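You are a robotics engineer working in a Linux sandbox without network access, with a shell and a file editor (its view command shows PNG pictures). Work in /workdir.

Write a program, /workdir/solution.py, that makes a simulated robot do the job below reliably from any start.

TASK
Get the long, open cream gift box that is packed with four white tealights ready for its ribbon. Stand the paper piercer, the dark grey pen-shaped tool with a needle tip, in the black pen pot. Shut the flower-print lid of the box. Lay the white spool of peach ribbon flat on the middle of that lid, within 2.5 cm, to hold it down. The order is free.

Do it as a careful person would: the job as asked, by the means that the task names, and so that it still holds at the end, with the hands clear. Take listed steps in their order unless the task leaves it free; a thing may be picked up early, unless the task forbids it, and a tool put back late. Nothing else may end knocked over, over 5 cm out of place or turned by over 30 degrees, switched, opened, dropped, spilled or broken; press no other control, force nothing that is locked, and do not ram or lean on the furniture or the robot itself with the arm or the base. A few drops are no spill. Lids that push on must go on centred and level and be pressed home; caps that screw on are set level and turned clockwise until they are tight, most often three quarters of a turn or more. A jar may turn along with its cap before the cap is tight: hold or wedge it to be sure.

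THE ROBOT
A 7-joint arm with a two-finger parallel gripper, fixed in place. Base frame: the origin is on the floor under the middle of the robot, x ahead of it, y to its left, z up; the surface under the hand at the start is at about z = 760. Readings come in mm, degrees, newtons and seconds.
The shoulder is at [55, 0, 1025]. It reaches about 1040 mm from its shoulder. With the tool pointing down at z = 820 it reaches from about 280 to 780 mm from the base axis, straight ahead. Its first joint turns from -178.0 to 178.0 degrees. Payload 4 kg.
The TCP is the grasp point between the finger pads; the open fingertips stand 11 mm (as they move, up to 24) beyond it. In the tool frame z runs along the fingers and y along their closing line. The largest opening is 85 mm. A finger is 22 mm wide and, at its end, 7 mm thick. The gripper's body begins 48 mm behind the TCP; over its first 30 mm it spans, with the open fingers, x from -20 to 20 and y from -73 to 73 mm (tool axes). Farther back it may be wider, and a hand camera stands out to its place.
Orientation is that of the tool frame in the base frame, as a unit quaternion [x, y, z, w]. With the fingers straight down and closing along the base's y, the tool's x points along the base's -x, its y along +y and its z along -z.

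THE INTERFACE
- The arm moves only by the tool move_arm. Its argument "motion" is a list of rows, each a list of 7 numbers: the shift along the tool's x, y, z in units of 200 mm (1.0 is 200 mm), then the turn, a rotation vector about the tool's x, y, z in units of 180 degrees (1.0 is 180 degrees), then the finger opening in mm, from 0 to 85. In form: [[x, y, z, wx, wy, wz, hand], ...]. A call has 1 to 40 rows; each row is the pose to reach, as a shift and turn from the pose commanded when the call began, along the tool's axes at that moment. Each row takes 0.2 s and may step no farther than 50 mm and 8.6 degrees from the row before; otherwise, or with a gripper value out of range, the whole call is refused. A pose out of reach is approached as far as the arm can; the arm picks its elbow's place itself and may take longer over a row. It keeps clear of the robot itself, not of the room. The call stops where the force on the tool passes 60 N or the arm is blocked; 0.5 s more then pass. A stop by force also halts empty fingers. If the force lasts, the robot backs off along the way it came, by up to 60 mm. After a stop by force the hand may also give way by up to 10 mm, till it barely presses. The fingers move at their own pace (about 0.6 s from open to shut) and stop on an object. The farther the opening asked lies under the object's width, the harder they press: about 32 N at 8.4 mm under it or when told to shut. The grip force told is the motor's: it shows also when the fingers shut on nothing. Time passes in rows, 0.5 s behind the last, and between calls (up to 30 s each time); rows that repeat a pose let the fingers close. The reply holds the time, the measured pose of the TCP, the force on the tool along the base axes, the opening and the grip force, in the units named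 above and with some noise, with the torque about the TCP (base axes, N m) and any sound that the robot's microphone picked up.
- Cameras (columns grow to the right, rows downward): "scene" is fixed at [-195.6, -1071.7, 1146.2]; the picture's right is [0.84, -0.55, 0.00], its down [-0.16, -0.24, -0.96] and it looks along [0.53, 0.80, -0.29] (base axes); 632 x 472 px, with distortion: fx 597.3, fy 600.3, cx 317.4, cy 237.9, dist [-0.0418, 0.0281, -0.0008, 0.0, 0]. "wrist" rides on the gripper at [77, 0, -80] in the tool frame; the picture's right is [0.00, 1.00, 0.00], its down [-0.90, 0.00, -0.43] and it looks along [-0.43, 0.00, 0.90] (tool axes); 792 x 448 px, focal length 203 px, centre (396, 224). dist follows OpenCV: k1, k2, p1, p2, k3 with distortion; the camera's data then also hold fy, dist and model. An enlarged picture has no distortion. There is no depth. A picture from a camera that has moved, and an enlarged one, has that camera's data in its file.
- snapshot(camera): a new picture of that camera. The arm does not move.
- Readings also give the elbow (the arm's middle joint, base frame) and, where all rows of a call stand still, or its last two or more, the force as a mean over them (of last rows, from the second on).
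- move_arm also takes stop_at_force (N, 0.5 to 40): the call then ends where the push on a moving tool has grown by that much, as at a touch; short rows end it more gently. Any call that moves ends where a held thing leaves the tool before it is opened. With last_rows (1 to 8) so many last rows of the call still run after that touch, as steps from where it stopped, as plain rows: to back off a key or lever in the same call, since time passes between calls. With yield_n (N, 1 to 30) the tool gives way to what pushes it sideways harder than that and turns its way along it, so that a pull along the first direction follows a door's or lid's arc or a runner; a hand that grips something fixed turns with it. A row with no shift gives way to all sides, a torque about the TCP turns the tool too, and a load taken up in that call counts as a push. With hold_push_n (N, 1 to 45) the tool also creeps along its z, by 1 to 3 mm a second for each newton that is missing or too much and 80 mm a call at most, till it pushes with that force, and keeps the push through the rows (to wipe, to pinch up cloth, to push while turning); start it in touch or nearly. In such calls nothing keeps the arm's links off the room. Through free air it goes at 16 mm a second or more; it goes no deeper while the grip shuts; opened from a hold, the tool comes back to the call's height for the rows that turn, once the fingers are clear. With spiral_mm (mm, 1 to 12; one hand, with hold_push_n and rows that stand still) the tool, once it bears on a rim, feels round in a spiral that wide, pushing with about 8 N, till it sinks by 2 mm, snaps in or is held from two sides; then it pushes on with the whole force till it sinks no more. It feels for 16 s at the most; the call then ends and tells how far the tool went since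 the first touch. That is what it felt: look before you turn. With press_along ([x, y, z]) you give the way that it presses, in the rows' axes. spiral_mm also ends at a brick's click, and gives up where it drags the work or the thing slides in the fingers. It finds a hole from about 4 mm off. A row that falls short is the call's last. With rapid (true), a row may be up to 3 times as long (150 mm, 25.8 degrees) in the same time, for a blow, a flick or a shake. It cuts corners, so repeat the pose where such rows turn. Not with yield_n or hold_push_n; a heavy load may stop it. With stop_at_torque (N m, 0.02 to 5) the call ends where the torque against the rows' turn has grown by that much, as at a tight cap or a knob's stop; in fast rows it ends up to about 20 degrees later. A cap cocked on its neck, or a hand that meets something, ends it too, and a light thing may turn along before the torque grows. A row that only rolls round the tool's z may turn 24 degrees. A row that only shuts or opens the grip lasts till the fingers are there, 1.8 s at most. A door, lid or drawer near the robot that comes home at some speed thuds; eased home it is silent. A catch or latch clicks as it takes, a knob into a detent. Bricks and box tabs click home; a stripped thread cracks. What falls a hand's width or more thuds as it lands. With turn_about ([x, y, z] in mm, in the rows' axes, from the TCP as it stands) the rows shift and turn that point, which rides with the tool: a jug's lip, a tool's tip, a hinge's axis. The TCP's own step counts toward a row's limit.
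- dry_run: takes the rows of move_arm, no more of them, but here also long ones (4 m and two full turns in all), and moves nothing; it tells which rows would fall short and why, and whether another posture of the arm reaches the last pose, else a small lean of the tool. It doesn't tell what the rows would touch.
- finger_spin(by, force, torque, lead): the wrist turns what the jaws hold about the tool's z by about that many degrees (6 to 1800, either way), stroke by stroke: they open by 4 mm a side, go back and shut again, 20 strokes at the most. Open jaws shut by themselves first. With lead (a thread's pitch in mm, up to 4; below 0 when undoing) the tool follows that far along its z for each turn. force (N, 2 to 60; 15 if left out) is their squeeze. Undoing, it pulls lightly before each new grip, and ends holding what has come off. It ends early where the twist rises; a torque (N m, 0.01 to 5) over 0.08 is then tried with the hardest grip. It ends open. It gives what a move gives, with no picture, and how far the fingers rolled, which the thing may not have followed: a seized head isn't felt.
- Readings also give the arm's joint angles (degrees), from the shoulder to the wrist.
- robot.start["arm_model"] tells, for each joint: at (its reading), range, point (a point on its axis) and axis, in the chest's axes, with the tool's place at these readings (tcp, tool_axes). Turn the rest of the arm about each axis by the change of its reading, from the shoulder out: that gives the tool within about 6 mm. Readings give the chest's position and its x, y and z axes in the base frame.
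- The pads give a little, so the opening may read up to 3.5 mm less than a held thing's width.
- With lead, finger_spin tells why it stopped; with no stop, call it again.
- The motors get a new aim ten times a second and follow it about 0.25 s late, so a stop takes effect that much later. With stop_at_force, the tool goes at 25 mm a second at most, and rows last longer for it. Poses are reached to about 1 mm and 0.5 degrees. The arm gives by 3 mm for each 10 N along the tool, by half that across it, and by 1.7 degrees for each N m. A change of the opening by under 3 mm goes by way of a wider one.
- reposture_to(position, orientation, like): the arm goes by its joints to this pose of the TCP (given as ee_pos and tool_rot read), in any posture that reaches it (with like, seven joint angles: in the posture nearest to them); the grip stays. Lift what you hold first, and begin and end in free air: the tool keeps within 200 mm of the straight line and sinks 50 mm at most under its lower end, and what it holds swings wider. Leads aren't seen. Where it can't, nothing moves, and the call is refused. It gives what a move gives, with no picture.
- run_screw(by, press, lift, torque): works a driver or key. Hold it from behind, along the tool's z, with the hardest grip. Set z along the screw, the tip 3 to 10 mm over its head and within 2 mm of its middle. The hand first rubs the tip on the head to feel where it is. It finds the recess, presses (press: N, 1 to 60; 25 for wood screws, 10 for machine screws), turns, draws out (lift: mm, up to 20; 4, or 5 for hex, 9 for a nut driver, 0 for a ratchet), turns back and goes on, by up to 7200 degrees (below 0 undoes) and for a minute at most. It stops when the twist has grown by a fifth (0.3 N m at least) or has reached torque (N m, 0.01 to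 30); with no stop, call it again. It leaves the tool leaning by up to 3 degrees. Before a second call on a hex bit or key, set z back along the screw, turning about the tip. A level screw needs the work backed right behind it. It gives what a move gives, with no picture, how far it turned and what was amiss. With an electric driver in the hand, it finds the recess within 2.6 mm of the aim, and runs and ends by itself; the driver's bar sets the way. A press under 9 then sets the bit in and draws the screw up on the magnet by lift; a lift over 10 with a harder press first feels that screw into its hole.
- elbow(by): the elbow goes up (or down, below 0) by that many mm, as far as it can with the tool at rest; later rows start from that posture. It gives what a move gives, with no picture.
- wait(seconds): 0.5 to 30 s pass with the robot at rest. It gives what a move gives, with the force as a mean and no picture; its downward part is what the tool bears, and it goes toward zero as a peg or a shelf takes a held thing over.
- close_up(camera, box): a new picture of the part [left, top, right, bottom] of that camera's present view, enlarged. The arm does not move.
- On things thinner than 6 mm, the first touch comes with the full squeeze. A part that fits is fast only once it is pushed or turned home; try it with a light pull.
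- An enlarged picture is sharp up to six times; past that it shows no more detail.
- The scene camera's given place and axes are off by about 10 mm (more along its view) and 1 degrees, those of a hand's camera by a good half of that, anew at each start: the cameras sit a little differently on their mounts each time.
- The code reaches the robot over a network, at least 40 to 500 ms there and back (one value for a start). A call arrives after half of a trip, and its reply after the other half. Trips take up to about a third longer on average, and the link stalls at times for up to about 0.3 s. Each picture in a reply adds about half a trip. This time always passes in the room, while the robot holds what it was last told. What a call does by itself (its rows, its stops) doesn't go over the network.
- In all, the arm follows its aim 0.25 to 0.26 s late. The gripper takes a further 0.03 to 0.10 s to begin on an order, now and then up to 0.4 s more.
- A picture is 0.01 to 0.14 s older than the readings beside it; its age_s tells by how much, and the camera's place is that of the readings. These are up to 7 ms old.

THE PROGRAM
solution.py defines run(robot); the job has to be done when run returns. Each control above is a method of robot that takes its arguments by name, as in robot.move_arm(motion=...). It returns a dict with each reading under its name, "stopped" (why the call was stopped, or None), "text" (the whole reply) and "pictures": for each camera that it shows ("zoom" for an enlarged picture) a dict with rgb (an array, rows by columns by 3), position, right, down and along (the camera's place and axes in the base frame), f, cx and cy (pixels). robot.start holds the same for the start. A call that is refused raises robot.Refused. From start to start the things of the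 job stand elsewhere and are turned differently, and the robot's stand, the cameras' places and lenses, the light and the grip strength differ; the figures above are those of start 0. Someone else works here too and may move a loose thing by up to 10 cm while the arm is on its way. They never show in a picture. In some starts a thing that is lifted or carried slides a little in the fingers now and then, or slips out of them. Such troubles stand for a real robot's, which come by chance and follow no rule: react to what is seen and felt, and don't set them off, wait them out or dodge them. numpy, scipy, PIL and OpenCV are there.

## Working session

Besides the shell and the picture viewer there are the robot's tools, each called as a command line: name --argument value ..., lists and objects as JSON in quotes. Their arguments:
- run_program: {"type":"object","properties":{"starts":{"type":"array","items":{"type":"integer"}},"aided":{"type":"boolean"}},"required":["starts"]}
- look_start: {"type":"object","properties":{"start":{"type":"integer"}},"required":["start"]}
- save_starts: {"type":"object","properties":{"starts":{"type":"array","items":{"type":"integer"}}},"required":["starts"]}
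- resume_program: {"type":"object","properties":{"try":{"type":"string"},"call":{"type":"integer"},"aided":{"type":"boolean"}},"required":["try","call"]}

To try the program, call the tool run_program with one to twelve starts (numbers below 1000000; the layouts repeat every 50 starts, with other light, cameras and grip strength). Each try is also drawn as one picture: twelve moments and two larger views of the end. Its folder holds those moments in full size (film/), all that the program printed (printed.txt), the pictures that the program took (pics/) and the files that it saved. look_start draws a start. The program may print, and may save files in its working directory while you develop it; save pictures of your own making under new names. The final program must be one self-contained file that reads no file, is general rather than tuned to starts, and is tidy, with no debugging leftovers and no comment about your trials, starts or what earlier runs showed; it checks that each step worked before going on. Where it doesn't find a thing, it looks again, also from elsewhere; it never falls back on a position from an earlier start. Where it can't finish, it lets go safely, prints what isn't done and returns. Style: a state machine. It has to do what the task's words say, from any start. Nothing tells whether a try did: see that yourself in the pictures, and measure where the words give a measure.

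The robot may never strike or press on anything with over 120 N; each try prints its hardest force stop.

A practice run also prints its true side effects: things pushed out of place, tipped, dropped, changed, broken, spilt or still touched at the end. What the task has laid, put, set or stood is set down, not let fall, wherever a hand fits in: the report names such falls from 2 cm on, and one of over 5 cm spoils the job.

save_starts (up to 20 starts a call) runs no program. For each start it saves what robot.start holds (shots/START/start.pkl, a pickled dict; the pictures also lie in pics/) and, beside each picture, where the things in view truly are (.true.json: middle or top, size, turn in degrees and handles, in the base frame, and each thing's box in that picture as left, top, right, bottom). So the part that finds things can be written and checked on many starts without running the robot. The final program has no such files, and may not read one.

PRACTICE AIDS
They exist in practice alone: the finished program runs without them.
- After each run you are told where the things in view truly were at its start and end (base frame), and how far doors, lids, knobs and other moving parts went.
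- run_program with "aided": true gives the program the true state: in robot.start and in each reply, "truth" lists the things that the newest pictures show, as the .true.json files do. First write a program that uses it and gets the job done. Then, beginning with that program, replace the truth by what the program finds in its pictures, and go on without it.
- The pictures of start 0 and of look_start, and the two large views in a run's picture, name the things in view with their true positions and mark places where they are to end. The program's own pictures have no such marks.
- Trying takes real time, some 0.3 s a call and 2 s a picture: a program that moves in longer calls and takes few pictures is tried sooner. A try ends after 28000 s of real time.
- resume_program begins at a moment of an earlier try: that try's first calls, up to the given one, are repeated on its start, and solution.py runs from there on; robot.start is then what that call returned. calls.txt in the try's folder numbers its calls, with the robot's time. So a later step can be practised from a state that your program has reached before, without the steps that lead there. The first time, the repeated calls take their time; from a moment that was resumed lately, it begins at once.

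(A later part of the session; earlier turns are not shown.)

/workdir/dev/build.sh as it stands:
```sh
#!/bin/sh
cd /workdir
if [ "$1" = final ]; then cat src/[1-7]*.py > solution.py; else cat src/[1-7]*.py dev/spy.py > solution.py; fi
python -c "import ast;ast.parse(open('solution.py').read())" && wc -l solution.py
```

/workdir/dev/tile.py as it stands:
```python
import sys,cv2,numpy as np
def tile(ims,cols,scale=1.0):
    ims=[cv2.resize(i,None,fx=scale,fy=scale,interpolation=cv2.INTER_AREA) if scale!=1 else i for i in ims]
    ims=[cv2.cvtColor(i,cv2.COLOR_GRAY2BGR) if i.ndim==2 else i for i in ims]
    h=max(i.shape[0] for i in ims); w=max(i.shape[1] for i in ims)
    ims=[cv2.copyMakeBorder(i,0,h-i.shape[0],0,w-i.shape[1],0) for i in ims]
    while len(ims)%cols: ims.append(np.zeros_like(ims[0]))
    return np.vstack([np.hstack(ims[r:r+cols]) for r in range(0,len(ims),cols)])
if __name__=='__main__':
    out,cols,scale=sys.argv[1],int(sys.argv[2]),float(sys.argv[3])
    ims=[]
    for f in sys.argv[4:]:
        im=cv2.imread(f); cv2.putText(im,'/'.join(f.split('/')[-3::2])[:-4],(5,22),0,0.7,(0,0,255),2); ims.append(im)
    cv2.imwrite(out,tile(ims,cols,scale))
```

```bash
cd /workdir && cat src/4_find.py src/5_pot.py
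```

```text
# --------------------------------------------------------------------------
# Finding things by their looks
# --------------------------------------------------------------------------

@dataclass(frozen=True)
class Look:
    """How a thing looks from above: a pattern of brightness on a level plane."""
    name: str
    paint: object       # brightness at (along, across); NaN where it does not matter
    half: tuple         # half the pattern's length and width
    height: float       # of the plane over the thing's foot
    mix: tuple          # the weights of red, green and blue in the brightness
    enough: float       # the least likeness, seen from near, that tells the thing
    afar: object = None     # another look that serves better from far off

    @property
    def round(self):
        return self.half[0] == self.half[1]

    def image(self, view, point, cell):
        return view.blurred(np.clip(view.colour @ np.float32(self.mix), -0.5, 1.5), point, cell)


@dataclass
class Sighting:
    """A thing's place: the middle of its foot, and the heading of its length."""
    look: Look
    foot: np.ndarray
    heading: float
    likeness: float = 0.0

    def offsets(self, points):
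        """Those points along, across and over the thing."""
        return (points - self.foot) @ turn(UP, self.heading)


def paint_open_box(along, across):
    nearest = (np.clip(np.floor(along / TEALIGHT_PITCH), -2, 1) + 0.5) * TEALIGHT_PITCH
    outside = np.maximum(abs(along) - BOX_LENGTH / 2, abs(across) - BOX_WIDTH / 2)
    return np.select([np.hypot(along - nearest, across) < TEALIGHT_RADIUS, outside < -1, outside < 7],
                     [0.78, 0.25, 0.72], np.nan)


def paint_shut_box(along, across):
    outside = np.maximum(abs(along) - BOX_LENGTH / 2, abs(across) - BOX_WIDTH / 2)
    return np.select([outside < 0, outside < 8], [1.0, 0.62], np.nan)


def paint_box_ends(along, across):
    return np.where(abs(along) > SPOOL_RADIUS + 12, paint_shut_box(along, across), np.nan)


def paint_spool(along, across):
    radius = np.hypot(along, across)
    return np.select([radius < SPOOL_HOLE, radius < 18, radius < 35, radius < SPOOL_RADIUS, radius < 47],
                     [0.35, 0.96, np.nan, 0.96, 0.68], np.nan)


def paint_piercer(along, across):
    """Its barrel alone, which looks much the same from both ends."""
    radius = np.interp(abs(along), [0, 40, 51, BARREL_LENGTH / 2], [PIERCER_RADIUS] * 2 + [4, 2])
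    outside = np.hypot(np.maximum(abs(along) - BARREL_LENGTH / 2, 0), np.maximum(abs(across) - radius, 0))
    barrel = np.interp(abs(along), [33, 39], [0.38, 0.68])
    halo = np.interp(abs(along), [30, BARREL_LENGTH / 2], [0.56, 0.68])
    return np.select([outside == 0, outside < 14], [barrel, 0.92 - (0.92 - halo) * np.exp(-outside / 6)], np.nan)


def paint_pot_foot(along, across):
    radius = np.hypot(along, across)
    return np.select([radius < POT_RADIUS + 1, radius < 55], [0.22, 0.75], np.nan)


def paint_pot_rim(along, across):
    radius = np.hypot(along, across)
    return np.select([radius < 37, radius < POT_RADIUS + 1, radius < 46], [np.nan, 0.3, 0.8], np.nan)


def paint_pad(along, across):
    outside = np.maximum(abs(along) - PAD_LENGTH / 2, abs(across) - PAD_WIDTH / 2)
    return np.select([outside < -16, outside < 0, outside < 16], [np.nan, 0.9, -0.1], np.nan)


GREY, CREAM, RED, LAVENDER = (1 / 3, 1 / 3, 1 / 3), (1, 1, -1), (1, 0, 0), (0, -18, 18)
OPEN_BOX = Look("gift box", paint_open_box, (90, 28), TEALIGHT_TOP, GREY, 0.6)
SHUT_BOX = Look("gift box", paint_shut_box, (90, 29), BOX_HEIGHT, CREAM, 0.5)
BOX_ENDS = Look("gift box", paint_box_ends, (90, 29), BOX_HEIGHT, CREAM, 0.5)
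SPOOL = Look("ribbon spool", paint_spool, (48, 48), SPOOL_HEIGHT, RED, 0.6)
PIERCER = Look("paper piercer", paint_piercer, (70, 20), PIERCER_RADIUS, GREY, 0.7)
POT_FOOT = Look("pen pot", paint_pot_foot, (56, 56), 4.0, GREY, 0.6)
POT_RIM = Look("pen pot", paint_pot_rim, (47, 47), POT_HEIGHT - 2, GREY, 0.5, POT_FOOT)
PAD = Look("paper pad", paint_pad, (233, 156), PAD_HEIGHT, LAVENDER, 0.3)


@lru_cache(maxsize=None)
def pattern(look, cell, heading=0.0):
    """The look's brightness on a square grid, and which cells matter."""
    points = grid(np.zeros(3), cell * np.ceil(np.hypot(*look.half) / cell), cell) @ turn(UP, heading)
    nudges = product(np.linspace(-0.7, 0.7, 4) * cell, repeat=2)
    shades = np.mean([look.paint(points[..., 0] + a, points[..., 1] + b) for a, b in nudges], axis=0)
    return points, np.nan_to_num(shades).astype(np.float32), np.isfinite(shades)


def concordance(shades, mean, square, product_mean):
    """1 where a picture, given by its moments, has the pattern's shape, contrast and brightness."""
    spread = shades.var() + square - mean ** 2 + 0.1 * (mean - shades.mean()) ** 2
    return 2 * (product_mean - mean * shades.mean()) / spread


def search(look, views, centre, half, cell, count=1):
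    """Rough sightings within `half` of the centre, the likeliest first."""
    points = grid(centre + UP * look.height, half + look.half[0], cell)
    maps = [view.sample(look.image(view, centre, cell), points) for view in views]
    best, headings = np.zeros(points.shape[:2], np.float32), np.zeros(points.shape[:2])
    for heading in [0.0] if look.round else np.arange(0.0, 180.0, 5.0):
        _, shades, matters = pattern(look, cell, heading)
        weights = matters.astype(np.float32) / matters.sum()
        total, witnesses = np.zeros_like(best), np.full_like(best, 0.05)
        for image, seen in maps:
            in_sight, *moments = (
                cv2.filter2D(layer, -1, kernel, borderType=cv2.BORDER_CONSTANT)
                for layer, kernel in ((seen.astype(np.float32), weights), (image, weights),
                                      (image ** 2, weights), (image, weights * shades)))
            total += (in_sight > 0.9) * concordance(shades[matters], *moments)
            witnesses += in_sight > 0.9
        headings[total / witnesses > best] = heading
        best = np.maximum(best, total / witnesses)
    sightings = []
    for _ in range(count):
        peak = np.unravel_index(best.argmax(), best.shape)
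        sightings.append(Sighting(look, points[peak] - UP * look.height, headings[peak], best[peak]))
        best[apart(points, points[peak]) < look.half[0]] = 0
    return sightings


def refine(rough, views, cell=1.0):
    """The place near a rough sighting that fits all views best; its likeness is the worst view's.

    One view cannot tell the height, which then stays as it is.
    """
    look = rough.look
    points, shades, matters = pattern(look, cell)
    points, shades = points[matters] + UP * look.height, shades[matters]
    images = [look.image(view, rough.foot, cell) for view in views]
    free = np.eye(4)[[True, True, len(views) > 1, not look.round]]

    def likenesses(change):
        *shift, spin = change @ free
        placed = points @ turn(UP, rough.heading + spin).T + rough.foot + shift
        for view, image in zip(views, images):
            values, seen = view.sample(image, placed)
            values, wanted = values[seen], shades[seen]
            yield (concordance(wanted, values.mean(), np.mean(values ** 2), np.mean(values * wanted))
                   if seen.mean() > 0.6 else 0.0)

    change = np.zeros(len(free))
    for reach in (3.0, 1.0):
        simplex = change + reach * np.vstack([np.zeros(len(free)), np.eye(len(free))])
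        change = optimize.minimize(lambda c: -sum(likenesses(c)), change, method="Nelder-Mead", options=dict(
            initial_simplex=simplex, xatol=0.05, fatol=1e-3, maxfev=200)).x
    *shift, spin = change @ free
    return Sighting(look, rough.foot + shift, rough.heading + spin, min(likenesses(change)))


def needle_evidence(views, barrel, heading):
    """How clearly a thin line runs on from the barrel's end in that direction."""
    along, across = np.meshgrid(BARREL_LENGTH / 2 + np.arange(3, 17, 0.25), np.arange(-7, 7.1, 0.25))
    points = (barrel.foot + UP * PIERCER_RADIUS + along[..., None] * level(heading)
              + across[..., None] * level(heading + 90))
    evidence = []
    for view in views:
        grey, seen = view.sample(view.grey, points)
        ridge = np.median(abs(grey[5:-5] - (grey[:-10] + grey[10:]) / 2), axis=1)
        on_axis = abs(across[5:-5, 0]) < 2.5
        evidence.append((ridge[on_axis].max() - ridge[~on_axis].max()) * seen.all())
    return np.mean(evidence)


def lid_evidence(views, box, heading):
    """How much of the lid's cream card stands over the box's long edge in that direction."""
    along, rise = np.meshgrid(np.arange(-70, 71, 2.0), np.arange(8, 36, 2.0))
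    points = (box.foot + level(heading) * BOX_WIDTH / 2 + along[..., None] * level(heading + 90)
              + UP * BOX_HEIGHT + rise[..., None] * (UP + 0.25 * level(heading)))
    evidence = []
    for view in views:
        colour, seen = view.sample(view.colour, points)
        evidence.append(np.mean((colour[..., 0] - colour[..., 2]) / colour.mean(axis=2).clip(0.2) * seen))
    return np.mean(evidence)


def slip_mark(view, axis, across):
    """Along the held piercer's axis from the fingers outward, the index at which its dark section ends."""
    grey, _ = view.sample(view.grey, axis[:, None] + np.multiply.outer(np.arange(-2, 2.1, 0.5), across))
    profile = ndimage.median_filter(np.median(grey, axis=1), 5)
    return int(np.argmax(profile > 1.3 * np.median(profile[:20]) + 0.04))


class TableMap:
    """Which parts of the table are bare: plain, pale and hardly tinted in at least one of the views."""

    def __init__(self, views, centre, half, cell, tint):
        self.cell = cell
        self.points = grid(at_height(centre, TABLE + 3), half, cell)
        self.bare = np.zeros(self.points.shape[:2], bool)
        for view in views:
            colour, seen = view.sample(view.blurred(view.colour, centre, 6.0), self.points)
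            grey = colour.mean(axis=2)
            slope = np.hypot(*np.gradient(grey, cell)) / grey.clip(0.1)
            plain = (slope < 0.014) & (grey > 0.6) & (np.ptp(colour, axis=2) < tint * grey)
            self.bare |= ndimage.binary_erosion(seen & plain)
        self.distances = None

    def mark(self, bare=False, taken=False):
        """Correct the map by what is known, and measure its distances."""
        speck = cv2.getStructuringElement(cv2.MORPH_ELLIPSE, (2 * int(7 / self.cell) + 1,) * 2)
        free = ndimage.binary_opening((self.bare | bare) & np.logical_not(taken), speck)
        self.distances = (ndimage.distance_transform_edt(free) - ndimage.distance_transform_edt(~free)) * self.cell

    def room(self, points):
        """How far the points are from the nearest thing or edge; below zero within a thing or its shadow."""
        cells = np.rint((points - self.points[0, 0])[..., :2] / self.cell).astype(int).clip(0, len(self.bare) - 1)
        return self.distances[cells[..., 1], cells[..., 0]]

    def crowding(self, points, margin=0.0):
        """How deep those points reach into things; the lower a point, the more it counts."""
        lowness = np.clip((TABLE + CLUTTER_HEIGHT - points[:, 2]) / (CLUTTER_HEIGHT - 15), 0, 1)
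        return np.max(np.maximum(margin - self.room(points), 0) * lowness)


def beyond_pad(pad, points):
    """How far the points lie outside the pad's edge; below zero on the pad."""
    beyond = abs(pad.offsets(points)[..., :2]) - [PAD_LENGTH / 2, PAD_WIDTH / 2]
    return norm(beyond.clip(0)) + beyond.max(axis=-1).clip(None, 0)


def beside_piercer(piercer, points):
    """How far the points lie from the piercer's axis."""
    along, across = np.moveaxis(abs(piercer.offsets(points)[..., :2]), -1, 0)
    return np.hypot((along - PIERCER_LENGTH / 2).clip(0), across)


class Scout:
    """Surveys the table and finds things on it, wherever they have got to."""

    def __init__(self, arm, eye):
        self.arm, self.eye = arm, eye
        self.surveys = 0
        self.overviews = []
        self.area = None
        self.pad = None
        self.places = {}

    def survey(self):
        """Picture the table from high up; later surveys sweep wider and from other places."""
        wider = 17.5 * min(self.surveys, 3)
        self.surveys += 1
        headings = np.arange(-95 - wider, 11 + wider, 35)
        self.arm.unwind()
        if self.arm.outward(self.arm.position) > headings.mean():
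            headings = headings[::-1]
        self.overviews = [self.eye.overview(heading) for heading in headings]
        rim = self.arm.shoulder + 950 * np.array([level(heading) for heading in headings])
        low, high = rim.min(axis=0), rim.max(axis=0)
        self.area = at_height((low + high) / 2, TABLE + 3), np.max(high - low) / 2 + 100

    def likeliest(self, looks, views, centre, half, count=3):
        """Places within reach at which the views suggest the thing."""
        found = [sighting for look in looks for sighting in search(look.afar or look, views, centre, half, 2.5, count)
                 if sighting.likeness > 0.7 * look.enough and apart(sighting.foot, self.arm.shoulder) < 960]
        return [sighting.foot for sighting in sorted(found, key=lambda s: -s.likeness)[:count]]

    def leads(self, looks):
        """Places at which to look: where the thing was, round about there, then all over the table."""
        place = self.places.get(looks[0].name)
        if place is None:
            yield from self.likeliest(looks, self.overviews, *self.area)
        else:
            yield place
            inward = -level(self.arm.outward(place))
            wide = self.eye.look(place, UP * 420 + inward * 80, 320)
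            yield from self.likeliest(looks, [wide], at_height(place, TABLE + 3), 240, 2)
        self.survey()
        yield from self.likeliest(looks, self.overviews, *self.area)

    def locate(self, *looks, half=115.0, confirm=lambda sighting, views: True):
        """A close sighting of a thing that has one of those looks, and the views that show it."""
        for place in self.leads(looks):
            views = self.eye.look_around(place + UP * looks[0].height, half)
            found = max((refine(search(look, views, place, 40, 2.0)[0], views) for look in looks),
                        key=lambda sighting: sighting.likeness - sighting.look.enough)
            if found.likeness >= found.look.enough and confirm(found, views):
                self.places[found.look.name] = found.foot
                return found, views
        raise Setback(f"the {looks[0].name} was not found")

    def find_pad(self, near):
        view = self.eye.overview(self.arm.outward(near))
        self.pad = refine(search(PAD, [view], at_height(near, TABLE), 250, 5.0)[0], [view], 2.0)

    def settled(self, sighting, slack):
        """That sighting, set on the table or the pad unless it is more than `slack` above them."""
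        ground = TABLE + PAD_HEIGHT * (beyond_pad(self.pad, sighting.foot) < 0)
        if sighting.foot[2] > ground + slack:
            return sighting
        return replace(sighting, foot=at_height(sighting.foot, ground))


# --------------------------------------------------------------------------
# A way between the pens
# --------------------------------------------------------------------------

def backdrop_mask(view, near):
    """Where a picture shows the pale table or the wooden floor, also through the pot's mesh."""
    hue, saturation, value = cv2.split(cv2.cvtColor(cv2.GaussianBlur(view.colour, (0, 0), 0.7), cv2.COLOR_RGB2HSV))
    pale = (saturation < 0.28) & (value > 0.42)
    wooden = (abs(hue - 28) < 12) & (saturation < 0.62) & (value > 0.3)
    wire = np.ones((int(1.1 * view.focal / norm(near - view.place)) * 2 + 1,) * 2, np.uint8)
    mask = cv2.morphologyEx((pale | wooden).astype(np.uint8), cv2.MORPH_CLOSE, wire)
    return cv2.morphologyEx(mask, cv2.MORPH_OPEN, wire).astype(np.float32)


def solid_voxels(views, voxels):
    """Where something stands: there all views see one and the same colour, and no backdrop."""
    middle = voxels.mean(axis=(0, 1, 2))
    tints, things, seen = [], [], 0
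    for view in views:
        colour = view.blurred(view.colour, middle, 2.0)
        tints.append(view.sample(colour / (colour.sum(axis=2, keepdims=True) + 0.15), voxels)[0])
        backdrop, in_sight = view.sample(backdrop_mask(view, middle), voxels)
        things.append((1 - backdrop) * in_sight)
        seen = seen + in_sight
    tints, things = np.array(tints), np.array(things)
    agreeing = np.max([thing * np.sum(things * np.exp(-(norm(tints - tint) / 0.12) ** 2), axis=0)
                       for tint, thing in zip(tints, things)], axis=0)
    solidity = (agreeing - 0.5 * (seen - things.sum(axis=0))) / np.maximum(seen, 4)
    solid = ndimage.gaussian_filter(solidity, (1.6, 0.7, 0.7), mode="nearest") > 0.42
    return ndimage.binary_opening(solid, np.ones((3, 2, 2)))


@dataclass
class Pen:
    """A stick in the pot, measured from the middle of the pot's foot."""
    top: np.ndarray
    lean: np.ndarray    # its run for each mm of height
    radius: float


def find_pens(views, pot, cell=1.5):
    """The pens' parts over the rim are sought in columns that fan out as leaning pens do."""
    apex = 150.0
    heights = np.arange(POT_HEIGHT + 12, PENS_HEIGHT + 2, 2.0)
    columns = grid(np.zeros(3), 54, cell)
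    voxels = np.array([columns * (z + apex) / (POT_HEIGHT + apex) + UP * z for z in heights])
    solid = solid_voxels(views, voxels + pot)
    taken, pens = solid[3:].any(axis=0), []
    while taken.any():
        depth = ndimage.gaussian_filter(ndimage.distance_transform_edt(taken) * cell, 0.7) * taken
        peak = np.unravel_index(depth.argmax(), depth.shape)
        from_peak = norm(columns - columns[peak])
        points = voxels[solid & (from_peak < depth[peak] + 3)]
        taken &= from_peak > depth[peak] + 5
        if len(points) < 25:
            continue
        middle, height, thick = points.mean(axis=0), points[:, 2].max(), depth[peak] > 5.8
        usual_lean = UP if thick else (middle + UP * apex) / (middle[2] + apex)
        rises = points[:, 2] - middle[2]
        lean = (rises @ (points - middle) / len(points) + 300 * usual_lean) / (rises.var() + 300)
        radius, unseen_button = (9.5, 0) if thick else (4.0, 0) if height > 155 else (5.3, 12)
        pens.append(Pen(middle + lean * (height + unseen_button - middle[2]), lean, radius))
    return pens


class PotRoom:
    """How much room the pens and the wall leave at each millimetre in and over the pot."""
    HALF, HEIGHT = 90, 220

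    def __init__(self, pot, pens):
        self.pot = pot
        flat = grid(np.zeros(3), self.HALF, 1).astype(np.float32)
        self.room = np.empty((self.HEIGHT, *flat.shape[:2]), np.float32)
        for z in range(self.HEIGHT):
            room = np.hypot(norm(flat) - POT_RADIUS + 1, max(z - POT_HEIGHT + 2, 0)) - 2
            for pen in pens:
                over = z - (pen.top[2] - 0.6 * pen.radius)
                beside = apart(flat, pen.top + pen.lean * min(z - pen.top[2], 0))
                room = np.minimum(room, np.hypot(beside, max(over, 0)) - pen.radius)
            self.room[z] = room

    def at(self, offsets):
        """The room at those offsets from the middle of the pot's foot."""
        cells = np.rint(offsets).astype(np.int32) + [self.HALF, self.HALF, 0]
        x, y, z = np.moveaxis(np.clip(cells, 0, np.array(self.room.shape[::-1]) - 1), -1, 0)
        return self.room[z, y, x]


@dataclass(frozen=True)
class BackGrip:
    """The lying piercer taken near its back end, with the fingers leaning toward its needle."""
    tilt: float

    @property
    def along(self):
        return np.array([np.cos(np.radians(self.tilt)), 0.0, np.sin(np.radians(self.tilt))])

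    def point(self, from_needle):
        """Places on the held piercer's axis, in tool axes."""
        above = np.cross([0.0, 1.0, 0.0], self.along)
        pinch = np.array([-11.0, 0.0, finger_reach(2 * PIERCER_RADIUS)]) + above * (PIERCER_RADIUS - 0.5)
        return pinch + np.multiply.outer(PIERCER_LENGTH - BACK_HOLD - np.asarray(from_needle), self.along)

    def pose(self, piercer):
        axes = attitude(piercer.heading, self.tilt)
        pinch = piercer.foot - level(piercer.heading) * (BARREL_LENGTH / 2 - BACK_HOLD)
        return fingertip_pose(pinch, axes, ROUND_PIERCER, -11), axes

    def raising(self, position, heading):
        """Poses that lift the piercer a little and set the hand upright, the needle low over the table."""
        attitudes = [attitude(heading, tilt) for tilt in (self.tilt, *np.linspace(self.tilt, 0, 11))]
        lifts = [10] + [20 + ((attitudes[0] - axes) @ self.point(0))[2] for axes in attitudes[1:]]
        return [(position + UP * lift, axes) for lift, axes in zip(lifts, attitudes)]


@dataclass
class Insertion:
    """The tool's pose with the needle on the pot's floor; it gets there from straight above."""
    grip: BackGrip
    position: np.ndarray
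    axes: np.ndarray
    room: float

    @property
    def hover(self):
        return self.position + UP * (OVER_PENS - POT_FLOOR), self.axes


def plan_insertions(arm, pens, grips):
    """Ways to stand the piercer in the pot, the one with most room and least strain first."""
    hand = hand_points(LET_GO)
    hand = hand[hand[:, 2] > -85]
    stations = np.arange(0.0, PIERCER_LENGTH, 4.0)
    radii = np.concatenate([np.zeros(len(hand)), np.interp(stations, [0, 21, 22, 45], [0.5, 0.5, 3, 5])])
    spots = np.array([(x, y, POT_FLOOR + z) for x, y, z in product(range(-12, 13, 2), range(-12, 13, 2), (0, 5, 10, 14))
                      if np.hypot(x, y) <= 12], np.float32)
    plans = []
    for grip, heading, lean in product(grips, range(0, 360, 10), (-5, 0, 5, 10, 15)):
        axes = attitude(heading, grip.tilt - 90 + lean)
        position = pens.pot - axes @ grip.point(0)
        strain = max(arm.strain(position + UP * z, axes) for z in (POT_FLOOR, 100, OVER_PENS))
        if strain == np.inf:
            continue
        offsets = ((np.vstack([hand, grip.point(stations)]) - grip.point(0)) @ axes.T).astype(np.float32)
        near = pens.at(offsets + UP * 11) < 22
        room = (pens.at(offsets[near] + spots[:, None]) - radii[near]).min(axis=1)
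        merit = np.minimum(room, 5) - 0.12 * (spots[:, 2] - POT_FLOOR) - 0.3 * strain
        best = merit.argmax()
        plan = Insertion(grip, position + at_height(spots[best], POT_FLOOR), axes, room[best])
        if arm.strain(*plan.hover) < np.inf:
            plans.append((merit[best], plan))
    return [plan for _, plan in sorted(plans, key=lambda entry: -entry[0])]
```

```bash
cd /workdir && cat src/6_plan.py dev/spy.py
```

```text
# --------------------------------------------------------------------------
# Choosing grips
# --------------------------------------------------------------------------

def placed_hand(pose, opening):
    """Points of the hand and of the wrist's underside at that pose."""
    position, axes = pose
    wrist = HAND_SPHERES[2:, :3] @ axes.T - np.outer(HAND_SPHERES[2:, 3], UP)
    return np.vstack([hand_points(opening)[::3] @ axes.T, wrist]) + position


def cheapest(options, what):
    """Of (cost, option) pairs, the option with the least finite cost."""
    cost, option = min(options, key=lambda entry: entry[0], default=(np.inf, None))
    if cost == np.inf:
        raise Setback(f"there is no way to {what}")
    return option


def plan_lid_push(arm, box, hinge_side):
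    """Poses for the shut fingertips: down behind the open lid, then round its hinge onto the box."""
    back = level(hinge_side)
    hinge = box.foot + back * BOX_WIDTH / 2 + UP * BOX_HEIGHT
    places = [hinge + back * 36 + UP * 70, hinge + back * 36 + UP * 24]
    for angle in np.radians(np.arange(115, 4, -5)):
        places.append(hinge + 30 * (UP * np.sin(angle) - back * np.cos(angle)) + back * np.sin(angle) + UP * np.cos(angle))
    options = []
    for (side, tilt), shift in product([(180, 0), *product([0], range(0, 41, 5))], (0, -25, 25, -50, 50)):
        axes, aside = attitude(hinge_side + side, tilt), level(hinge_side + 90) * shift
        poses = [(fingertip_pose(place + aside, axes, 0, 11 if side else -11), axes) for place in places]
        options.append((arm.effort(poses[::4], 0) + (tilt / 20) ** 2 + side / 180 + abs(shift) / 15, poses))
    return cheapest(options, "reach the lid")


def plan_top_grip(arm, table, piercer, failed):
    """A pose with the fingers on both sides of the barrel, clear of its neighbours."""
    options = []
    for shift, side, tilt in product(range(-24, 33, 8), (0, 180), range(-30, 51, 5)):
        axes = attitude(piercer.heading + side, tilt)
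        spot = piercer.foot + level(piercer.heading) * shift
        position = fingertip_pose(spot, axes, ROUND_PIERCER, -np.clip(tilt, -11, 11))
        cost = (arm.effort([(position, axes), (position + UP * 50, axes)], ROUND_PIERCER) + (tilt / 25) ** 2
                + abs(shift) / 30 + table.crowding(placed_hand((position, axes), ROUND_PIERCER), -3) / 2
                + 3 * sum(apart(position, place) < 14 for place in failed))
        options.append((cost, (position, axes)))
    return cheapest(options, "reach the piercer")


def back_grip_cost(arm, table, insertion, piercer, margin):
    """How awkward it is to take the piercer by its back end as it lies, and to bring it over the pot."""
    grip = insertion.grip
    position, axes = grip.pose(piercer)
    body = grip.point(np.arange(0, PIERCER_LENGTH, 20.0)) @ axes.T + position
    if table.crowding(np.vstack([body, placed_hand((position, axes), ROUND_PIERCER)]), margin) > 0:
        return np.inf
    raising = grip.raising(position, piercer.heading)
    cost = arm.effort([(position, axes), (position + UP * 50, axes), *raising[3::4]], ROUND_PIERCER, 5 + margin)
    if cost == np.inf:
        return cost
    return cost + max(arm.strain(*pose) for pose in arm.route(raising[-1], insertion.hover))


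def moved_along(pose, before, after):
    """The tool's pose when the thing in its grip has gone from one place to another."""
    spin = turn(UP, after.heading - before.heading)
    return after.foot + spin @ (pose[0] - before.foot), spin @ pose[1]


def plan_staging(arm, table, insertion, piercer, top_grip):
    """A bare place for the piercer, and a heading there, at which its back end can be taken."""
    spots = table.points[::7, ::7].reshape(-1, 3)
    spots = spots[(table.room(spots) > 50) & (apart(spots, arm.pot) > 150) & (apart(spots, arm.pot) < 480)]
    rough = []
    for spot, heading in product(spots, range(0, 360, 15)):
        if table.room(spot + np.outer([-190, -130, -65, 80], level(heading))).min() > 35:
            staged = Sighting(PIERCER, at_height(spot, TABLE), heading)
            cost = (arm.strain(*insertion.grip.pose(staged)) + arm.strain(*moved_along(top_grip, piercer, staged))
                    + apart(spot, piercer.foot) / 300 + apart(spot, arm.pot) / 400)
            if cost < np.inf:
                rough.append((cost, staged))
    options = []
    for cost, staged in sorted(rough, key=lambda entry: entry[0]):
        laying = moved_along(top_grip, piercer, staged)
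        cost += arm.effort([laying], ROUND_PIERCER, 45)
        if cost < np.inf:
            cost += back_grip_cost(arm, table, insertion, staged, 25)
        if cost < np.inf:
            way = arm.route(top_grip, laying, top_grip[0][2] + CLUTTER_HEIGHT)
            cost += max(arm.strain(*pose) + (pose[0][2] - TABLE) / 60 for pose in way)
        if cost < np.inf:
            options.append((cost, staged))
        if len(options) == 25:
            break
    return cheapest(options, "lay the piercer ready")


@dataclass(frozen=True)
class SpoolGrip:
    """The lying spool taken across its rim. It is twisted and shifted if the pad's edge is in its groove."""
    heading: float
    tilt: float
    twist: float = 0.0
    shift: float = 0.0

    def pose(self, foot, spin=0.0):
        """The fingertips' lowest corners level with that foot, the pads beside its middle."""
        axes, edge = attitude(self.heading + spin, self.tilt), min(self.tilt / 2, 7)
        return fingertip_pose(foot, axes, OPEN, -edge) + UP * np.sin(np.radians(self.tilt)) * (11 - edge), axes

    def entry(self, foot):
        """The open fingers barely span the spool, so they come down behind its middle and slide in."""
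        return self.pose(foot - level(self.heading) * 28 + UP * 7)

    def freeing(self, foot, away):
        """Poses in which a finger swings round and wedges the pad off, and the spool then draws away."""
        shares = np.linspace(0, 1, 17)[1:]
        return ([self.pose(foot + away * self.shift * 0.4 * max(2 * share - 1, 0), self.twist * share)
                 for share in shares]
                + [self.pose(foot + away * self.shift * (0.4 + 0.6 * share) + UP * 3 * share, self.twist)
                   for share in shares[3::4]])


def away_from_pad(pad, spool, margin):
    """The way off the pad's edge if that may be caught between the spool's flanges, else None."""
    if spool.foot[2] > TABLE + PAD_HEIGHT or not 0 < beyond_pad(pad, spool.foot) < SPOOL_RADIUS + margin:
        return None
    return level(max(range(0, 360, 2), key=lambda heading: beyond_pad(pad, spool.foot + level(heading))))


def plan_spool_grip(arm, table, pad, spool, away, failed):
    """The grip that keeps the fingers clear of the spool's neighbours and off the pad's edge."""
    options = []
    if away is None:
        grips = [SpoolGrip(heading, tilt) for heading, tilt in product(range(0, 360, 10), range(0, 56, 5))]
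    else:
        grips = [SpoolGrip(bearing(away) + side + skew, tilt, way * angle - skew, shift)
                 for side, skew, tilt, way, angle, shift
                 in product((0, 180), (-15, 0, 15), range(0, 56, 5), (1, -1), (62, 52), (34, 22, 10))]
    for grip in grips:
        poses, cost = [grip.entry(spool.foot), grip.pose(spool.foot)], (grip.tilt / 25) ** 2
        if away is not None:
            poses += grip.freeing(spool.foot, away)[7::4]
            cost += (table.crowding(ring(spool.foot + away * grip.shift, SPOOL_RADIUS), -6) / 4 + (34 - grip.shift) / 12
                     + (62 - abs(wrap(2 * (grip.heading + grip.twist - bearing(away))) / 2)) / 5)
        cost += arm.effort([*poses, grip.entry(spool.foot + UP * 45)], OPEN)
        if cost < np.inf:
            fingertips = spool.foot + np.outer([-46, 46], level(grip.heading + 90))
            on_pad = spool.foot[2] < TABLE + 3 and beyond_pad(pad, fingertips).min() < 15
            cost += (max(table.crowding(placed_hand(pose, OPEN), -3) for pose in poses) / 2 + 10 * on_pad
                     + 4 * sum(abs(wrap(grip.heading + grip.twist - other.heading - other.twist)) < 25 for other in failed))
        options.append((cost, grip))
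    return cheapest(options, "reach the spool")


def plan_draw(arm, table, grip, foot, away):
    """A long, rising way off the pad, on which loose ribbon comes clear of its edge."""
    options = []
    for veer, length in product(range(-105, 106, 15), (220, 160)):
        way = level(bearing(away) + veer)
        feet = [foot + way * 45 + UP * 35, foot + way * length + UP * (CLUTTER_HEIGHT + 2)]
        for spin in (0, grip.twist):
            poses = [grip.pose(place, spin) for place in feet]
            low = np.vstack([ring(foot + way * distance + UP * rise, SPOOL_RADIUS) for distance, rise in ((20, 15), (45, 35))])
            cost = arm.effort(poses, OPEN) + table.crowding(low, -6) / 4 + (veer / 50) ** 2 + (220 - length) / 20
            options.append((cost, poses))
    return cheapest(options, "draw the spool off the pad")


def plan_laying(arm, grip, lid):
    """The grip turned so that the hand suits the lid's middle, and a place before it that shows the lid."""
    options = []
    for spin in range(-180, 180, 10):
        turned = replace(grip, heading=grip.heading + spin)
        before = turned.pose(lid - level(turned.heading) * 95 + UP * 30)
        options.append((arm.effort([before, turned.pose(lid)], OPEN) + (spin / 120) ** 2, (turned, before)))
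    return cheapest(options, "bring the spool over the lid")


# ---- development only: logging of calls ----
import pickle, time, traceback
class Spy:
    def __init__(s,robot):
        s._r=robot; s.start=robot.start; s.Refused=robot.Refused; s.log=[]; s.out=open('trace.txt','w'); s.last=robot.start; s.tag=''; s.n=0
    def say(s,*a): print(*a,file=s.out,flush=True)
    def __getattr__(s,name):
        def call(**kw):
            s.n+=1
            try: r=getattr(s._r,name)(**kw)
            except s._r.Refused as e: s.say(s.n,name,'REFUSED',e); raise
            if r.get('pictures'):
                for c,p in r['pictures'].items():
                    p=dict(p); p['rgb']=cv2.imencode('.png',p['rgb'])[1]
                    s.log.append(dict(n=s.n,tag=s.tag,camera=kw.get('camera'),pic=p,seat=(s.job.eye.shift,s.job.eye.twist),**{k:s.last[k] for k in('ee_pos','tool_rot','width','t')}))
                s.say(s.n,'pic')
            elif 'ee_pos' in r:
                s.last=r
                s.say(s.n,name[:4],len(kw.get('motion',[])),'t',r['t'],r['ee_pos'],'F',r['force'],'w',r['width'],np.round(r['joint angles']).astype(int).tolist(),str(r['stopped'] or '')[:60])
            return r
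        return call
    def save(s):
        pickle.dump(dict(start=dict(s.start),log=s.log),open('log.pkl','wb')); s.out.close()
def brief(x):
    if isinstance(x,Sighting): return f'<{x.look.name}/{x.look.paint.__name__[6:]} {x.foot.round(1).tolist()} h{x.heading:.1f} L{x.likeness:.2f}>'
    if isinstance(x,Insertion): return f'<tilt {x.grip.tilt} pos {x.position.round().tolist()} head {bearing(-x.axes[:,1])+90:.0f} room {x.room:.1f}>'
    if isinstance(x,np.ndarray): return str(x.round(1).tolist()) if x.size<5 else '..'
    if isinstance(x,(list,tuple)): return '['+' '.join(brief(i) for i in x[:3])+']'
    if isinstance(x,(float,np.floating)): return f'{x:.3f}'
    return str(x)[:100]
def run(robot):
    spy=Spy(robot); G=globals()
    def traced(f,name):
        def g(*a,**k):
            t=time.process_time(); r=f(*a,**k); spy.say('     ',name,brief(r),f'{time.process_time()-t:.1f}s'); return r
        return g
    for n in 'refine search needle_end slip_mark lid_evidence plan_insertions plan_top_grip plan_staging plan_spool_grip plan_laying away_from_pad'.split(): G[n]=traced(G[n],n)
    Eye.calibrate=traced(Eye.calibrate,'calibrate'); Arm.weight=traced(Arm.weight,'weight')
    def staged(f,name):
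        def g(self):
            spy.tag=name; spy.say('--',name)
            try: return f(self)
            except Setback as e: spy.say('!! SETBACK',e); raise
        return g
    for n in 'recover survey shut_lid check_lid measure_pot find_piercer shift_piercer take_piercer stand_piercer check_pot find_spool take_spool lay_spool check_spool'.split(): setattr(Job,n,staged(getattr(Job,n),n))
    try: spy.job=Job(spy); spy.job.run()
    finally: spy.save()
```

```bash
cd /workdir && cat src/7_job.py; cat dev/data.py
```

```text
# --------------------------------------------------------------------------
# The state machine
# --------------------------------------------------------------------------

SURVEY = "surveying the table"
LID = "shutting the lid"
PIERCER_IN_POT = "standing the piercer in the pot"
SPOOL_ON_LID = "laying the spool on the lid"
PATIENCE = {SURVEY: 4, LID: 6, PIERCER_IN_POT: 16, SPOOL_ON_LID: 10}


def needle_end(piercer, views):
    """How clearly the needle shows, and the heading of the end at which it does."""
    return max((needle_evidence(views, piercer, heading), heading)
               for heading in (piercer.heading, piercer.heading + 180))


def is_piercer(sighting, views):
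    return sighting.likeness > 0.85 or (sighting.likeness > PIERCER.enough and needle_end(sighting, views)[0] > 0.02)


class Job:
    """Each state is a method that returns the next one. A setback leads to `recover`."""

    def __init__(self, robot):
        self.robot = robot
        self.arm = Arm(robot)
        self.eye = Eye(robot, self.arm)
        self.scout = Scout(self.arm, self.eye)
        self.step, self.done, self.setbacks = SURVEY, set(), Counter()
        self.box = self.piercer = self.spool = None
        self.hinge_side = None
        self.whole_table = self.nearby = None
        self.insertion = self.spool_grip = None
        self.just_shifted = False
        self.in_hand = None         # the look of what is held, and the pose at which it was taken
        self.failed_pinches, self.failed_insertions, self.failed_spool_grips = [], [], []

    def run(self):
        state = self.choose_step
        while state and self.setbacks.total() <= sum(PATIENCE.values()):
            try:
                state = state()
            except (Setback, self.robot.Refused) as trouble:
                print(f"While {self.step}: {trouble}.")
                self.setbacks[self.step] += 1
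                state = self.recover
        undone = [step for step in (LID, PIERCER_IN_POT, SPOOL_ON_LID) if step not in self.done]
        print(f"Not done: {'; '.join(undone)}." if undone else "The box is ready for its ribbon.")

    # ---- between the steps

    def choose_step(self):
        """The first step that is still to do, has what it needs, and has not been given up."""
        for step, needs, state in ((SURVEY, set(), self.survey),
                                   (LID, {SURVEY}, self.shut_lid),
                                   (PIERCER_IN_POT, {SURVEY}, self.measure_pot),
                                   (SPOOL_ON_LID, {LID}, self.find_spool)):
            if step not in self.done and needs <= self.done and self.setbacks[step] < PATIENCE[step]:
                self.step = step
                return state
        return self.withdraw

    def step_done(self):
        self.done.add(self.step)
        return self.choose_step

    def recover(self):
        """Put back whatever is still held, or note where it was lost, and clear the hand."""
        arm = self.arm
        if self.in_hand:
            look, (position, axes) = self.in_hand
            if arm.holding and apart(arm.position, position) + angle_between(arm.axes, axes) > 5:
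                arm.follow(arm.route(arm.pose, (position + UP * CLUTTER_HEIGHT, axes), step=25))
            if arm.holding:
                arm.touch(position - UP * 5, axes, force=5, step=4)
            self.scout.places[look.name] = at_height(arm.position, TABLE + 3)
        self.release(OPEN if arm.opening > ROUND_PIERCER else ROUND_PIERCER, UP * 50)
        self.just_shifted = False
        arm.unwind()
        return self.choose_step

    def withdraw(self):
        self.arm.unwind()

    def release(self, opening, retreat):
        self.arm.fingers(opening)
        self.in_hand, self.arm.load = None, np.zeros((0, 4))
        self.arm.move(self.arm.position + retreat, step=7)
        self.arm.opening = OPEN

    def confirm_place(self, sighting, half, least_likeness, along, across):
        """A last look, from right where the hand is, that the thing is still within those bounds."""
        view = self.eye.picture(ring(sighting.foot + UP * sighting.look.height, half))
        seen = refine(sighting, [view])
        if seen.likeness < least_likeness or np.any(abs(sighting.offsets(seen.foot)[:2]) > [along, across]):
            raise Setback(f"the {sighting.look.name} is no longer where it was")

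    # ---- getting to know the table

    def survey(self):
        """Picture the table, learn the camera's seat over the box, and find the pad and the pot."""
        arm, eye, scout = self.arm, self.eye, self.scout
        scout.survey()
        box, overview = max(((search(OPEN_BOX, [view], *scout.area, 3.0)[0], view) for view in scout.overviews),
                            key=lambda pair: pair[0].likeness)
        out = arm.outward(box.foot)
        views = [eye.look(box.foot, UP * 330 + level(out + side) * 80 - level(out) * 40, 200, turned)
                 for turned, side in ((70, -100), (0, 180), (-70, 100))]
        if not eye.calibrate([overview, *views], box.foot):
            raise Setback("the pictures do not agree")
        scout.find_pad(box.foot)
        self.find_pot()
        return self.step_done

    def find_pot(self, half=90.0):
        self.arm.pot = None
        pot, views = self.scout.locate(POT_RIM, half=half)
        self.arm.pot = at_height(pot.foot, TABLE)
        return views

    # ---- the lid

    def lid_is_shut(self):
        """Find the box and the side of its hinge, and tell whether the lid lies flat on it."""
        box, views = self.scout.locate(OPEN_BOX, SHUT_BOX)
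        sides = (box.heading + 90, box.heading - 90)
        if box.look is OPEN_BOX:
            self.eye.calibrate(views, box.foot)
            box = refine(box, views)
            self.hinge_side = max(sides, key=lambda side: lid_evidence(views, box, side))
        else:
            known = self.arm.outward(box.foot) if self.hinge_side is None else self.hinge_side
            self.hinge_side = min(sides, key=lambda side: abs(wrap(side - known)))
        self.box = self.scout.settled(box, BOX_HEIGHT)
        return box.look is SHUT_BOX and box.foot[2] < self.box.foot[2] + 4

    def shut_lid(self):
        if self.lid_is_shut():
            return self.step_done
        arm = self.arm
        hover, behind, *arc = plan_lid_push(arm, self.box, self.hinge_side)
        arm.opening = 0
        arm.travel(*hover)
        if arm.touch(*behind, step=5):
            raise Setback("something is in the way behind the lid")
        arm.follow(arc, stop_at_force=5)
        arm.touch(arm.position - UP * 8, step=1.5)
        self.release(0, UP * 50)
        return self.check_lid

    def check_lid(self):
        if not self.lid_is_shut():
            raise Setback("the lid is not shut")
        return self.step_done

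    # ---- the piercer

    def measure_pot(self):
        """See the pens from several sides, and choose a way between them."""
        if self.insertion is None:
            arm = self.arm
            views = self.find_pot()[:1]
            out, middle = arm.outward(arm.pot), arm.pot + UP * 115
            views += [self.eye.look(middle, UP * 200 + level(out + side) * 150, 90) for side in range(110, 251, 35)]
            arm.pot = at_height(refine(Sighting(POT_RIM, arm.pot, 0.0), views).foot, TABLE)
            plans = plan_insertions(arm, PotRoom(arm.pot, find_pens(views, arm.pot)), (BackGrip(60), BackGrip(50)))
            self.insertion = cheapest(
                [(rank + 1000 * sum(angle_between(plan.axes, axes) < 25 for axes in self.failed_insertions), plan)
                 for rank, plan in enumerate(plans)], "reach into the pot")
        return self.find_piercer

    def find_piercer(self):
        """Find it, and decide whether it can be taken by its back end as it lies."""
        arm, scout = self.arm, self.scout
        try:
            piercer, views = scout.locate(PIERCER, half=110, confirm=is_piercer)
        except Setback:
            if apart(scout.places.get(PIERCER.name, arm.shoulder), arm.pot) < POT_RADIUS + 25:
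                print("The piercer slipped over the pot and lies nowhere on the table.")
                return self.check_pot
            raise
        evidence, heading = needle_end(piercer, views)
        piercer = self.piercer = scout.settled(replace(piercer, heading=heading), 4)
        self.nearby = TableMap(views, piercer.foot, 130, 2.0, 0.16)
        self.nearby.mark(bare=beside_piercer(piercer, self.nearby.points) < 16)
        table = self.whole_table = TableMap(scout.overviews, *scout.area, 4.0, 0.09)
        table.mark(bare=beside_piercer(piercer, table.points) < 22, taken=beyond_pad(scout.pad, table.points) < 0)
        if evidence > 0.02 and back_grip_cost(arm, table, self.insertion, piercer, 10) < np.inf:
            return self.take_piercer
        if self.just_shifted:
            raise Setback("the piercer does not lie ready")
        return self.shift_piercer

    def pinch_piercer(self, position, axes):
        arm = self.arm
        arm.opening = ROUND_PIERCER
        arm.travel(position + UP * 45, axes, TABLE + 130)
        self.confirm_place(self.piercer, 80, 0.6, along=9, across=4.5)
        if not arm.touch(position + UP * 10, step=5):
            arm.touch(position - UP * 7)
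        if arm.position[2] > position[2] + 6:
            self.failed_pinches.append(position)
            raise Setback("something is in the way of the fingers")
        if not 7 < arm.fingers(0) < 13:
            self.failed_pinches.append(position)
            raise Setback("the fingers missed the piercer")
        self.in_hand = PIERCER, arm.pose

    def shift_piercer(self):
        """Take it from above, and lay it where the hand can come at its back end."""
        arm = self.arm
        top_grip = plan_top_grip(arm, self.nearby, self.piercer, self.failed_pinches)
        staged = plan_staging(arm, self.whole_table, self.insertion, self.piercer, top_grip)
        self.pinch_piercer(*top_grip)
        ends = self.piercer.foot + np.outer([-45, 0, 60], level(self.piercer.heading))
        arm.load = np.column_stack([(ends - arm.position) @ arm.axes, [18] * 3])
        position, axes = moved_along(top_grip, self.piercer, staged)
        arm.carry(arm.route(arm.pose, (position + UP * 20, axes), arm.position[2] + CLUTTER_HEIGHT - 4, 25))
        arm.touch(position - UP * 7)
        self.scout.places[PIERCER.name] = at_height(staged.foot, TABLE)
        self.release(ROUND_PIERCER, UP * 50)
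        self.just_shifted = True
        return self.find_piercer

    def piercer_mark(self):
        """How far from the fingers the piercer's dark section seems to end; any slip changes that."""
        position, axes = self.arm.pose
        axis = self.insertion.grip.point(np.arange(85.0, -20.0, -1.0)) @ axes.T + position
        return slip_mark(self.eye.picture(axis), axis, axes[:, 1])

    def take_piercer(self):
        """Take it by its back end and bring it upright over the pot."""
        arm, grip = self.arm, self.insertion.grip
        self.pinch_piercer(*grip.pose(self.piercer))
        arm.load = np.array([(*grip.point(0), 8), (*grip.point(60), 10)])
        mark = self.piercer_mark()
        raising = grip.raising(arm.position, self.piercer.heading)
        for poses in (raising, arm.route(raising[-1], self.insertion.hover, step=25)):
            arm.carry(poses)
            if abs(self.piercer_mark() - mark) > 6:
                raise Setback("the piercer has slid in the fingers")
        return self.stand_piercer

    def lower_between_pens(self, plan):
        """Feel the way down, stepping aside where something stops it; tell whether the floor is near."""
        arm = self.arm
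        arm.touch(plan.position + UP * 30, plan.axes, step=5)
        for tries, aside in enumerate([np.zeros(3), *ring(np.zeros(3), 4)[[0, 6, 3, 9, 1, 7, 4, 10]]]):
            if tries:
                arm.move(arm.position + UP * 10, plan.axes, step=5)
                arm.touch(at_height(plan.position + aside, arm.position[2]), force=4)
            arm.touch(plan.position + aside - UP * 4, plan.axes, force=2.5)
            if not arm.holding:
                raise Setback("what was held slipped out")
            if arm.position[2] - plan.position[2] < min(8 + 3 * tries, 17):
                return True
        return False

    def stand_piercer(self):
        arm, pot = self.arm, Sighting(POT_RIM, self.arm.pot, 0.0)
        plan, self.insertion = self.insertion, None
        try:
            self.confirm_place(pot, 70, 0.35, along=5, across=5)
            if not self.lower_between_pens(plan):
                self.failed_insertions.append(plan.axes)
                raise Setback("the pens are in the way")
            self.confirm_place(pot, 65, 0.2, along=12, across=12)
        except Setback:
            arm.move(at_height(arm.position, plan.hover[0][2]), step=10)
            arm.pot = None
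            raise
        self.release(LET_GO, UP * 100)
        return self.check_pot

    def check_pot(self):
        """The pot must stand upright, and no piercer may lie beside it."""
        views = self.find_pot(half=130)
        stray = refine(search(PIERCER, views, self.arm.pot, 110, 2.0)[0], views)
        if is_piercer(stray, views):
            self.scout.places[PIERCER.name] = stray.foot
            raise Setback("the piercer lies outside the pot")
        return self.step_done

    # ---- the spool

    def find_spool(self):
        scout = self.scout
        if self.arm.pot is None:
            self.find_pot()
        self.arm.unwind()
        scout.find_pad(scout.pad.foot)
        spool, views = scout.locate(SPOOL, half=135)
        self.spool = scout.settled(spool, 5)
        self.nearby = TableMap(views, spool.foot, 140, 2.0, 0.16)
        self.nearby.mark(bare=apart(self.nearby.points, spool.foot) < SPOOL_RADIUS + 9)
        return self.take_spool

    def take_spool(self):
        arm, spool, pad, failed = self.arm, self.spool, self.scout.pad, self.failed_spool_grips
        away = away_from_pad(pad, spool, 2 + 2 * len(failed))
        grip = self.spool_grip = plan_spool_grip(arm, self.nearby, pad, spool, away, failed)
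        entry, axes = grip.entry(spool.foot)
        position = grip.pose(spool.foot)[0]
        arm.travel(entry + UP * 45, axes, TABLE + 110)
        self.confirm_place(spool, 70, 0.55, along=4.5, across=4.5)
        failed.append(grip)
        if arm.touch(entry, step=5) and arm.position[2] > entry[2] + 2:
            raise Setback("something is in the way of the fingers")
        arm.touch(at_height(position, entry[2]), force=8, step=4)
        arm.touch(position - UP * 2, step=1.5)
        arm.move(at_height(position, arm.position[2] + 1))
        if not 79 < arm.fingers(ON_SPOOL) < 84.5:
            raise Setback("the fingers missed the spool")
        self.in_hand = SPOOL, arm.pose
        arm.load = np.array([(*(spool.foot + UP * 6 - arm.position) @ arm.axes, SPOOL_RADIUS)])
        foot = spool.foot + arm.position - position
        if away is None:
            first, second = grip.pose(foot + UP * 20), grip.pose(at_height(foot, TABLE + CLUTTER_HEIGHT + 5))
        else:
            if not arm.follow(grip.freeing(foot, away), stop_at_force=20):
                raise Setback("the spool does not come off the pad's edge")
            self.in_hand = SPOOL, arm.pose
            first, second = plan_draw(arm, self.nearby, grip, foot + away * grip.shift + UP * 3, away)
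        arm.carry(arm.leg(arm.pose, first, 5))
        if arm.weight() > 2.4:
            arm.move(*self.in_hand[1], step=5)
            raise Setback("the pad comes up with the spool")
        arm.carry(arm.leg(arm.pose, second, 10))
        failed.pop()
        return self.lay_spool

    def lay_spool(self):
        """See once more where the lid is, and lower the spool onto its middle by touch."""
        arm = self.arm
        grip, before = plan_laying(arm, self.spool_grip, self.box.foot + UP * BOX_HEIGHT)
        arm.carry(arm.route(arm.pose, before, step=25))
        rim = ring(np.zeros(3), SPOOL_RADIUS + 4)
        held = arm.load[0, :3] + np.vstack([rim + UP * 9, rim - UP * 9]) @ arm.axes
        view = self.eye.picture(ring(self.box.foot + UP * BOX_HEIGHT, 125), [held])
        box = refine(search(SHUT_BOX, [view], self.box.foot, 45, 2.0)[0], [view])
        if box.likeness < SHUT_BOX.enough:
            self.done.discard(LID)
            raise Setback("the shut box is no longer where it was")
        self.box = box
        position, axes = grip.pose(box.foot + UP * BOX_HEIGHT)
        arm.carry(arm.route(arm.pose, (position + UP * 18, axes), arm.position[2], 20))
        if not arm.touch(position - UP * 9) or arm.position[2] > position[2] + 14:
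            arm.move(position + UP * 30)
            raise Setback("the spool does not meet the lid")
        self.scout.places.update({SPOOL.name: box.foot + UP * BOX_HEIGHT, SHUT_BOX.name: box.foot})
        self.release(OPEN, (UP - level(grip.heading)) * 25)
        return self.check_spool

    def check_spool(self):
        """The spool must lie on the middle of the lid, and the lid flat on the box."""
        spool, views = self.scout.locate(SPOOL, half=125)
        box = refine(search(BOX_ENDS, views, self.box.foot, 45, 2.0)[0], views)
        if box.likeness < BOX_ENDS.enough:
            raise Setback("the shut lid does not show under the spool")
        along, across, height = box.offsets(spool.foot)
        if abs(along) > 15 or abs(across) > 10 or abs(height - BOX_HEIGHT) > 9:
            raise Setback("the spool is not on the middle of the lid")
        return self.step_done


def run(robot):
    Job(robot).run()
import pickle,sys,cv2,numpy as np
sys.path.insert(0,'/workdir/dev')
from tile import tile
def load(run):
    d=pickle.load(open(f'/workdir/runs/{run}/log.pkl','rb'))
    for e in d['log']:
        e['pic']['rgb']=cv2.imdecode(e['pic']['rgb'],1)
    return d
def show(name,ims,cols,scale=1.0):
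    ims=[np.clip(i*200,0,255).astype(np.uint8) if i.dtype!=np.uint8 else i for i in ims]
    ims=[i[...,::-1].copy() if i.ndim==3 else i for i in ims]
    cv2.imwrite(f'/workdir/view/{name}.png',tile(ims,cols,scale))
if __name__=='__main__':
    d=load(sys.argv[1]); tags=sys.argv[4:]
    ims=[]
    for e in d['log']:
        if not tags or e['tag'] in tags or str(e['n']) in tags:
            im=e['pic']['rgb'].copy(); cv2.putText(im,f"{e['n']} {e['tag']}",(5,25),0,0.9,(255,0,0),2); ims.append(im)
    show('a',ims,int(sys.argv[2]),float(sys.argv[3]))
```

```bash
cd /workdir && sh dev/build.sh
```

```text
1584 solution.py
```

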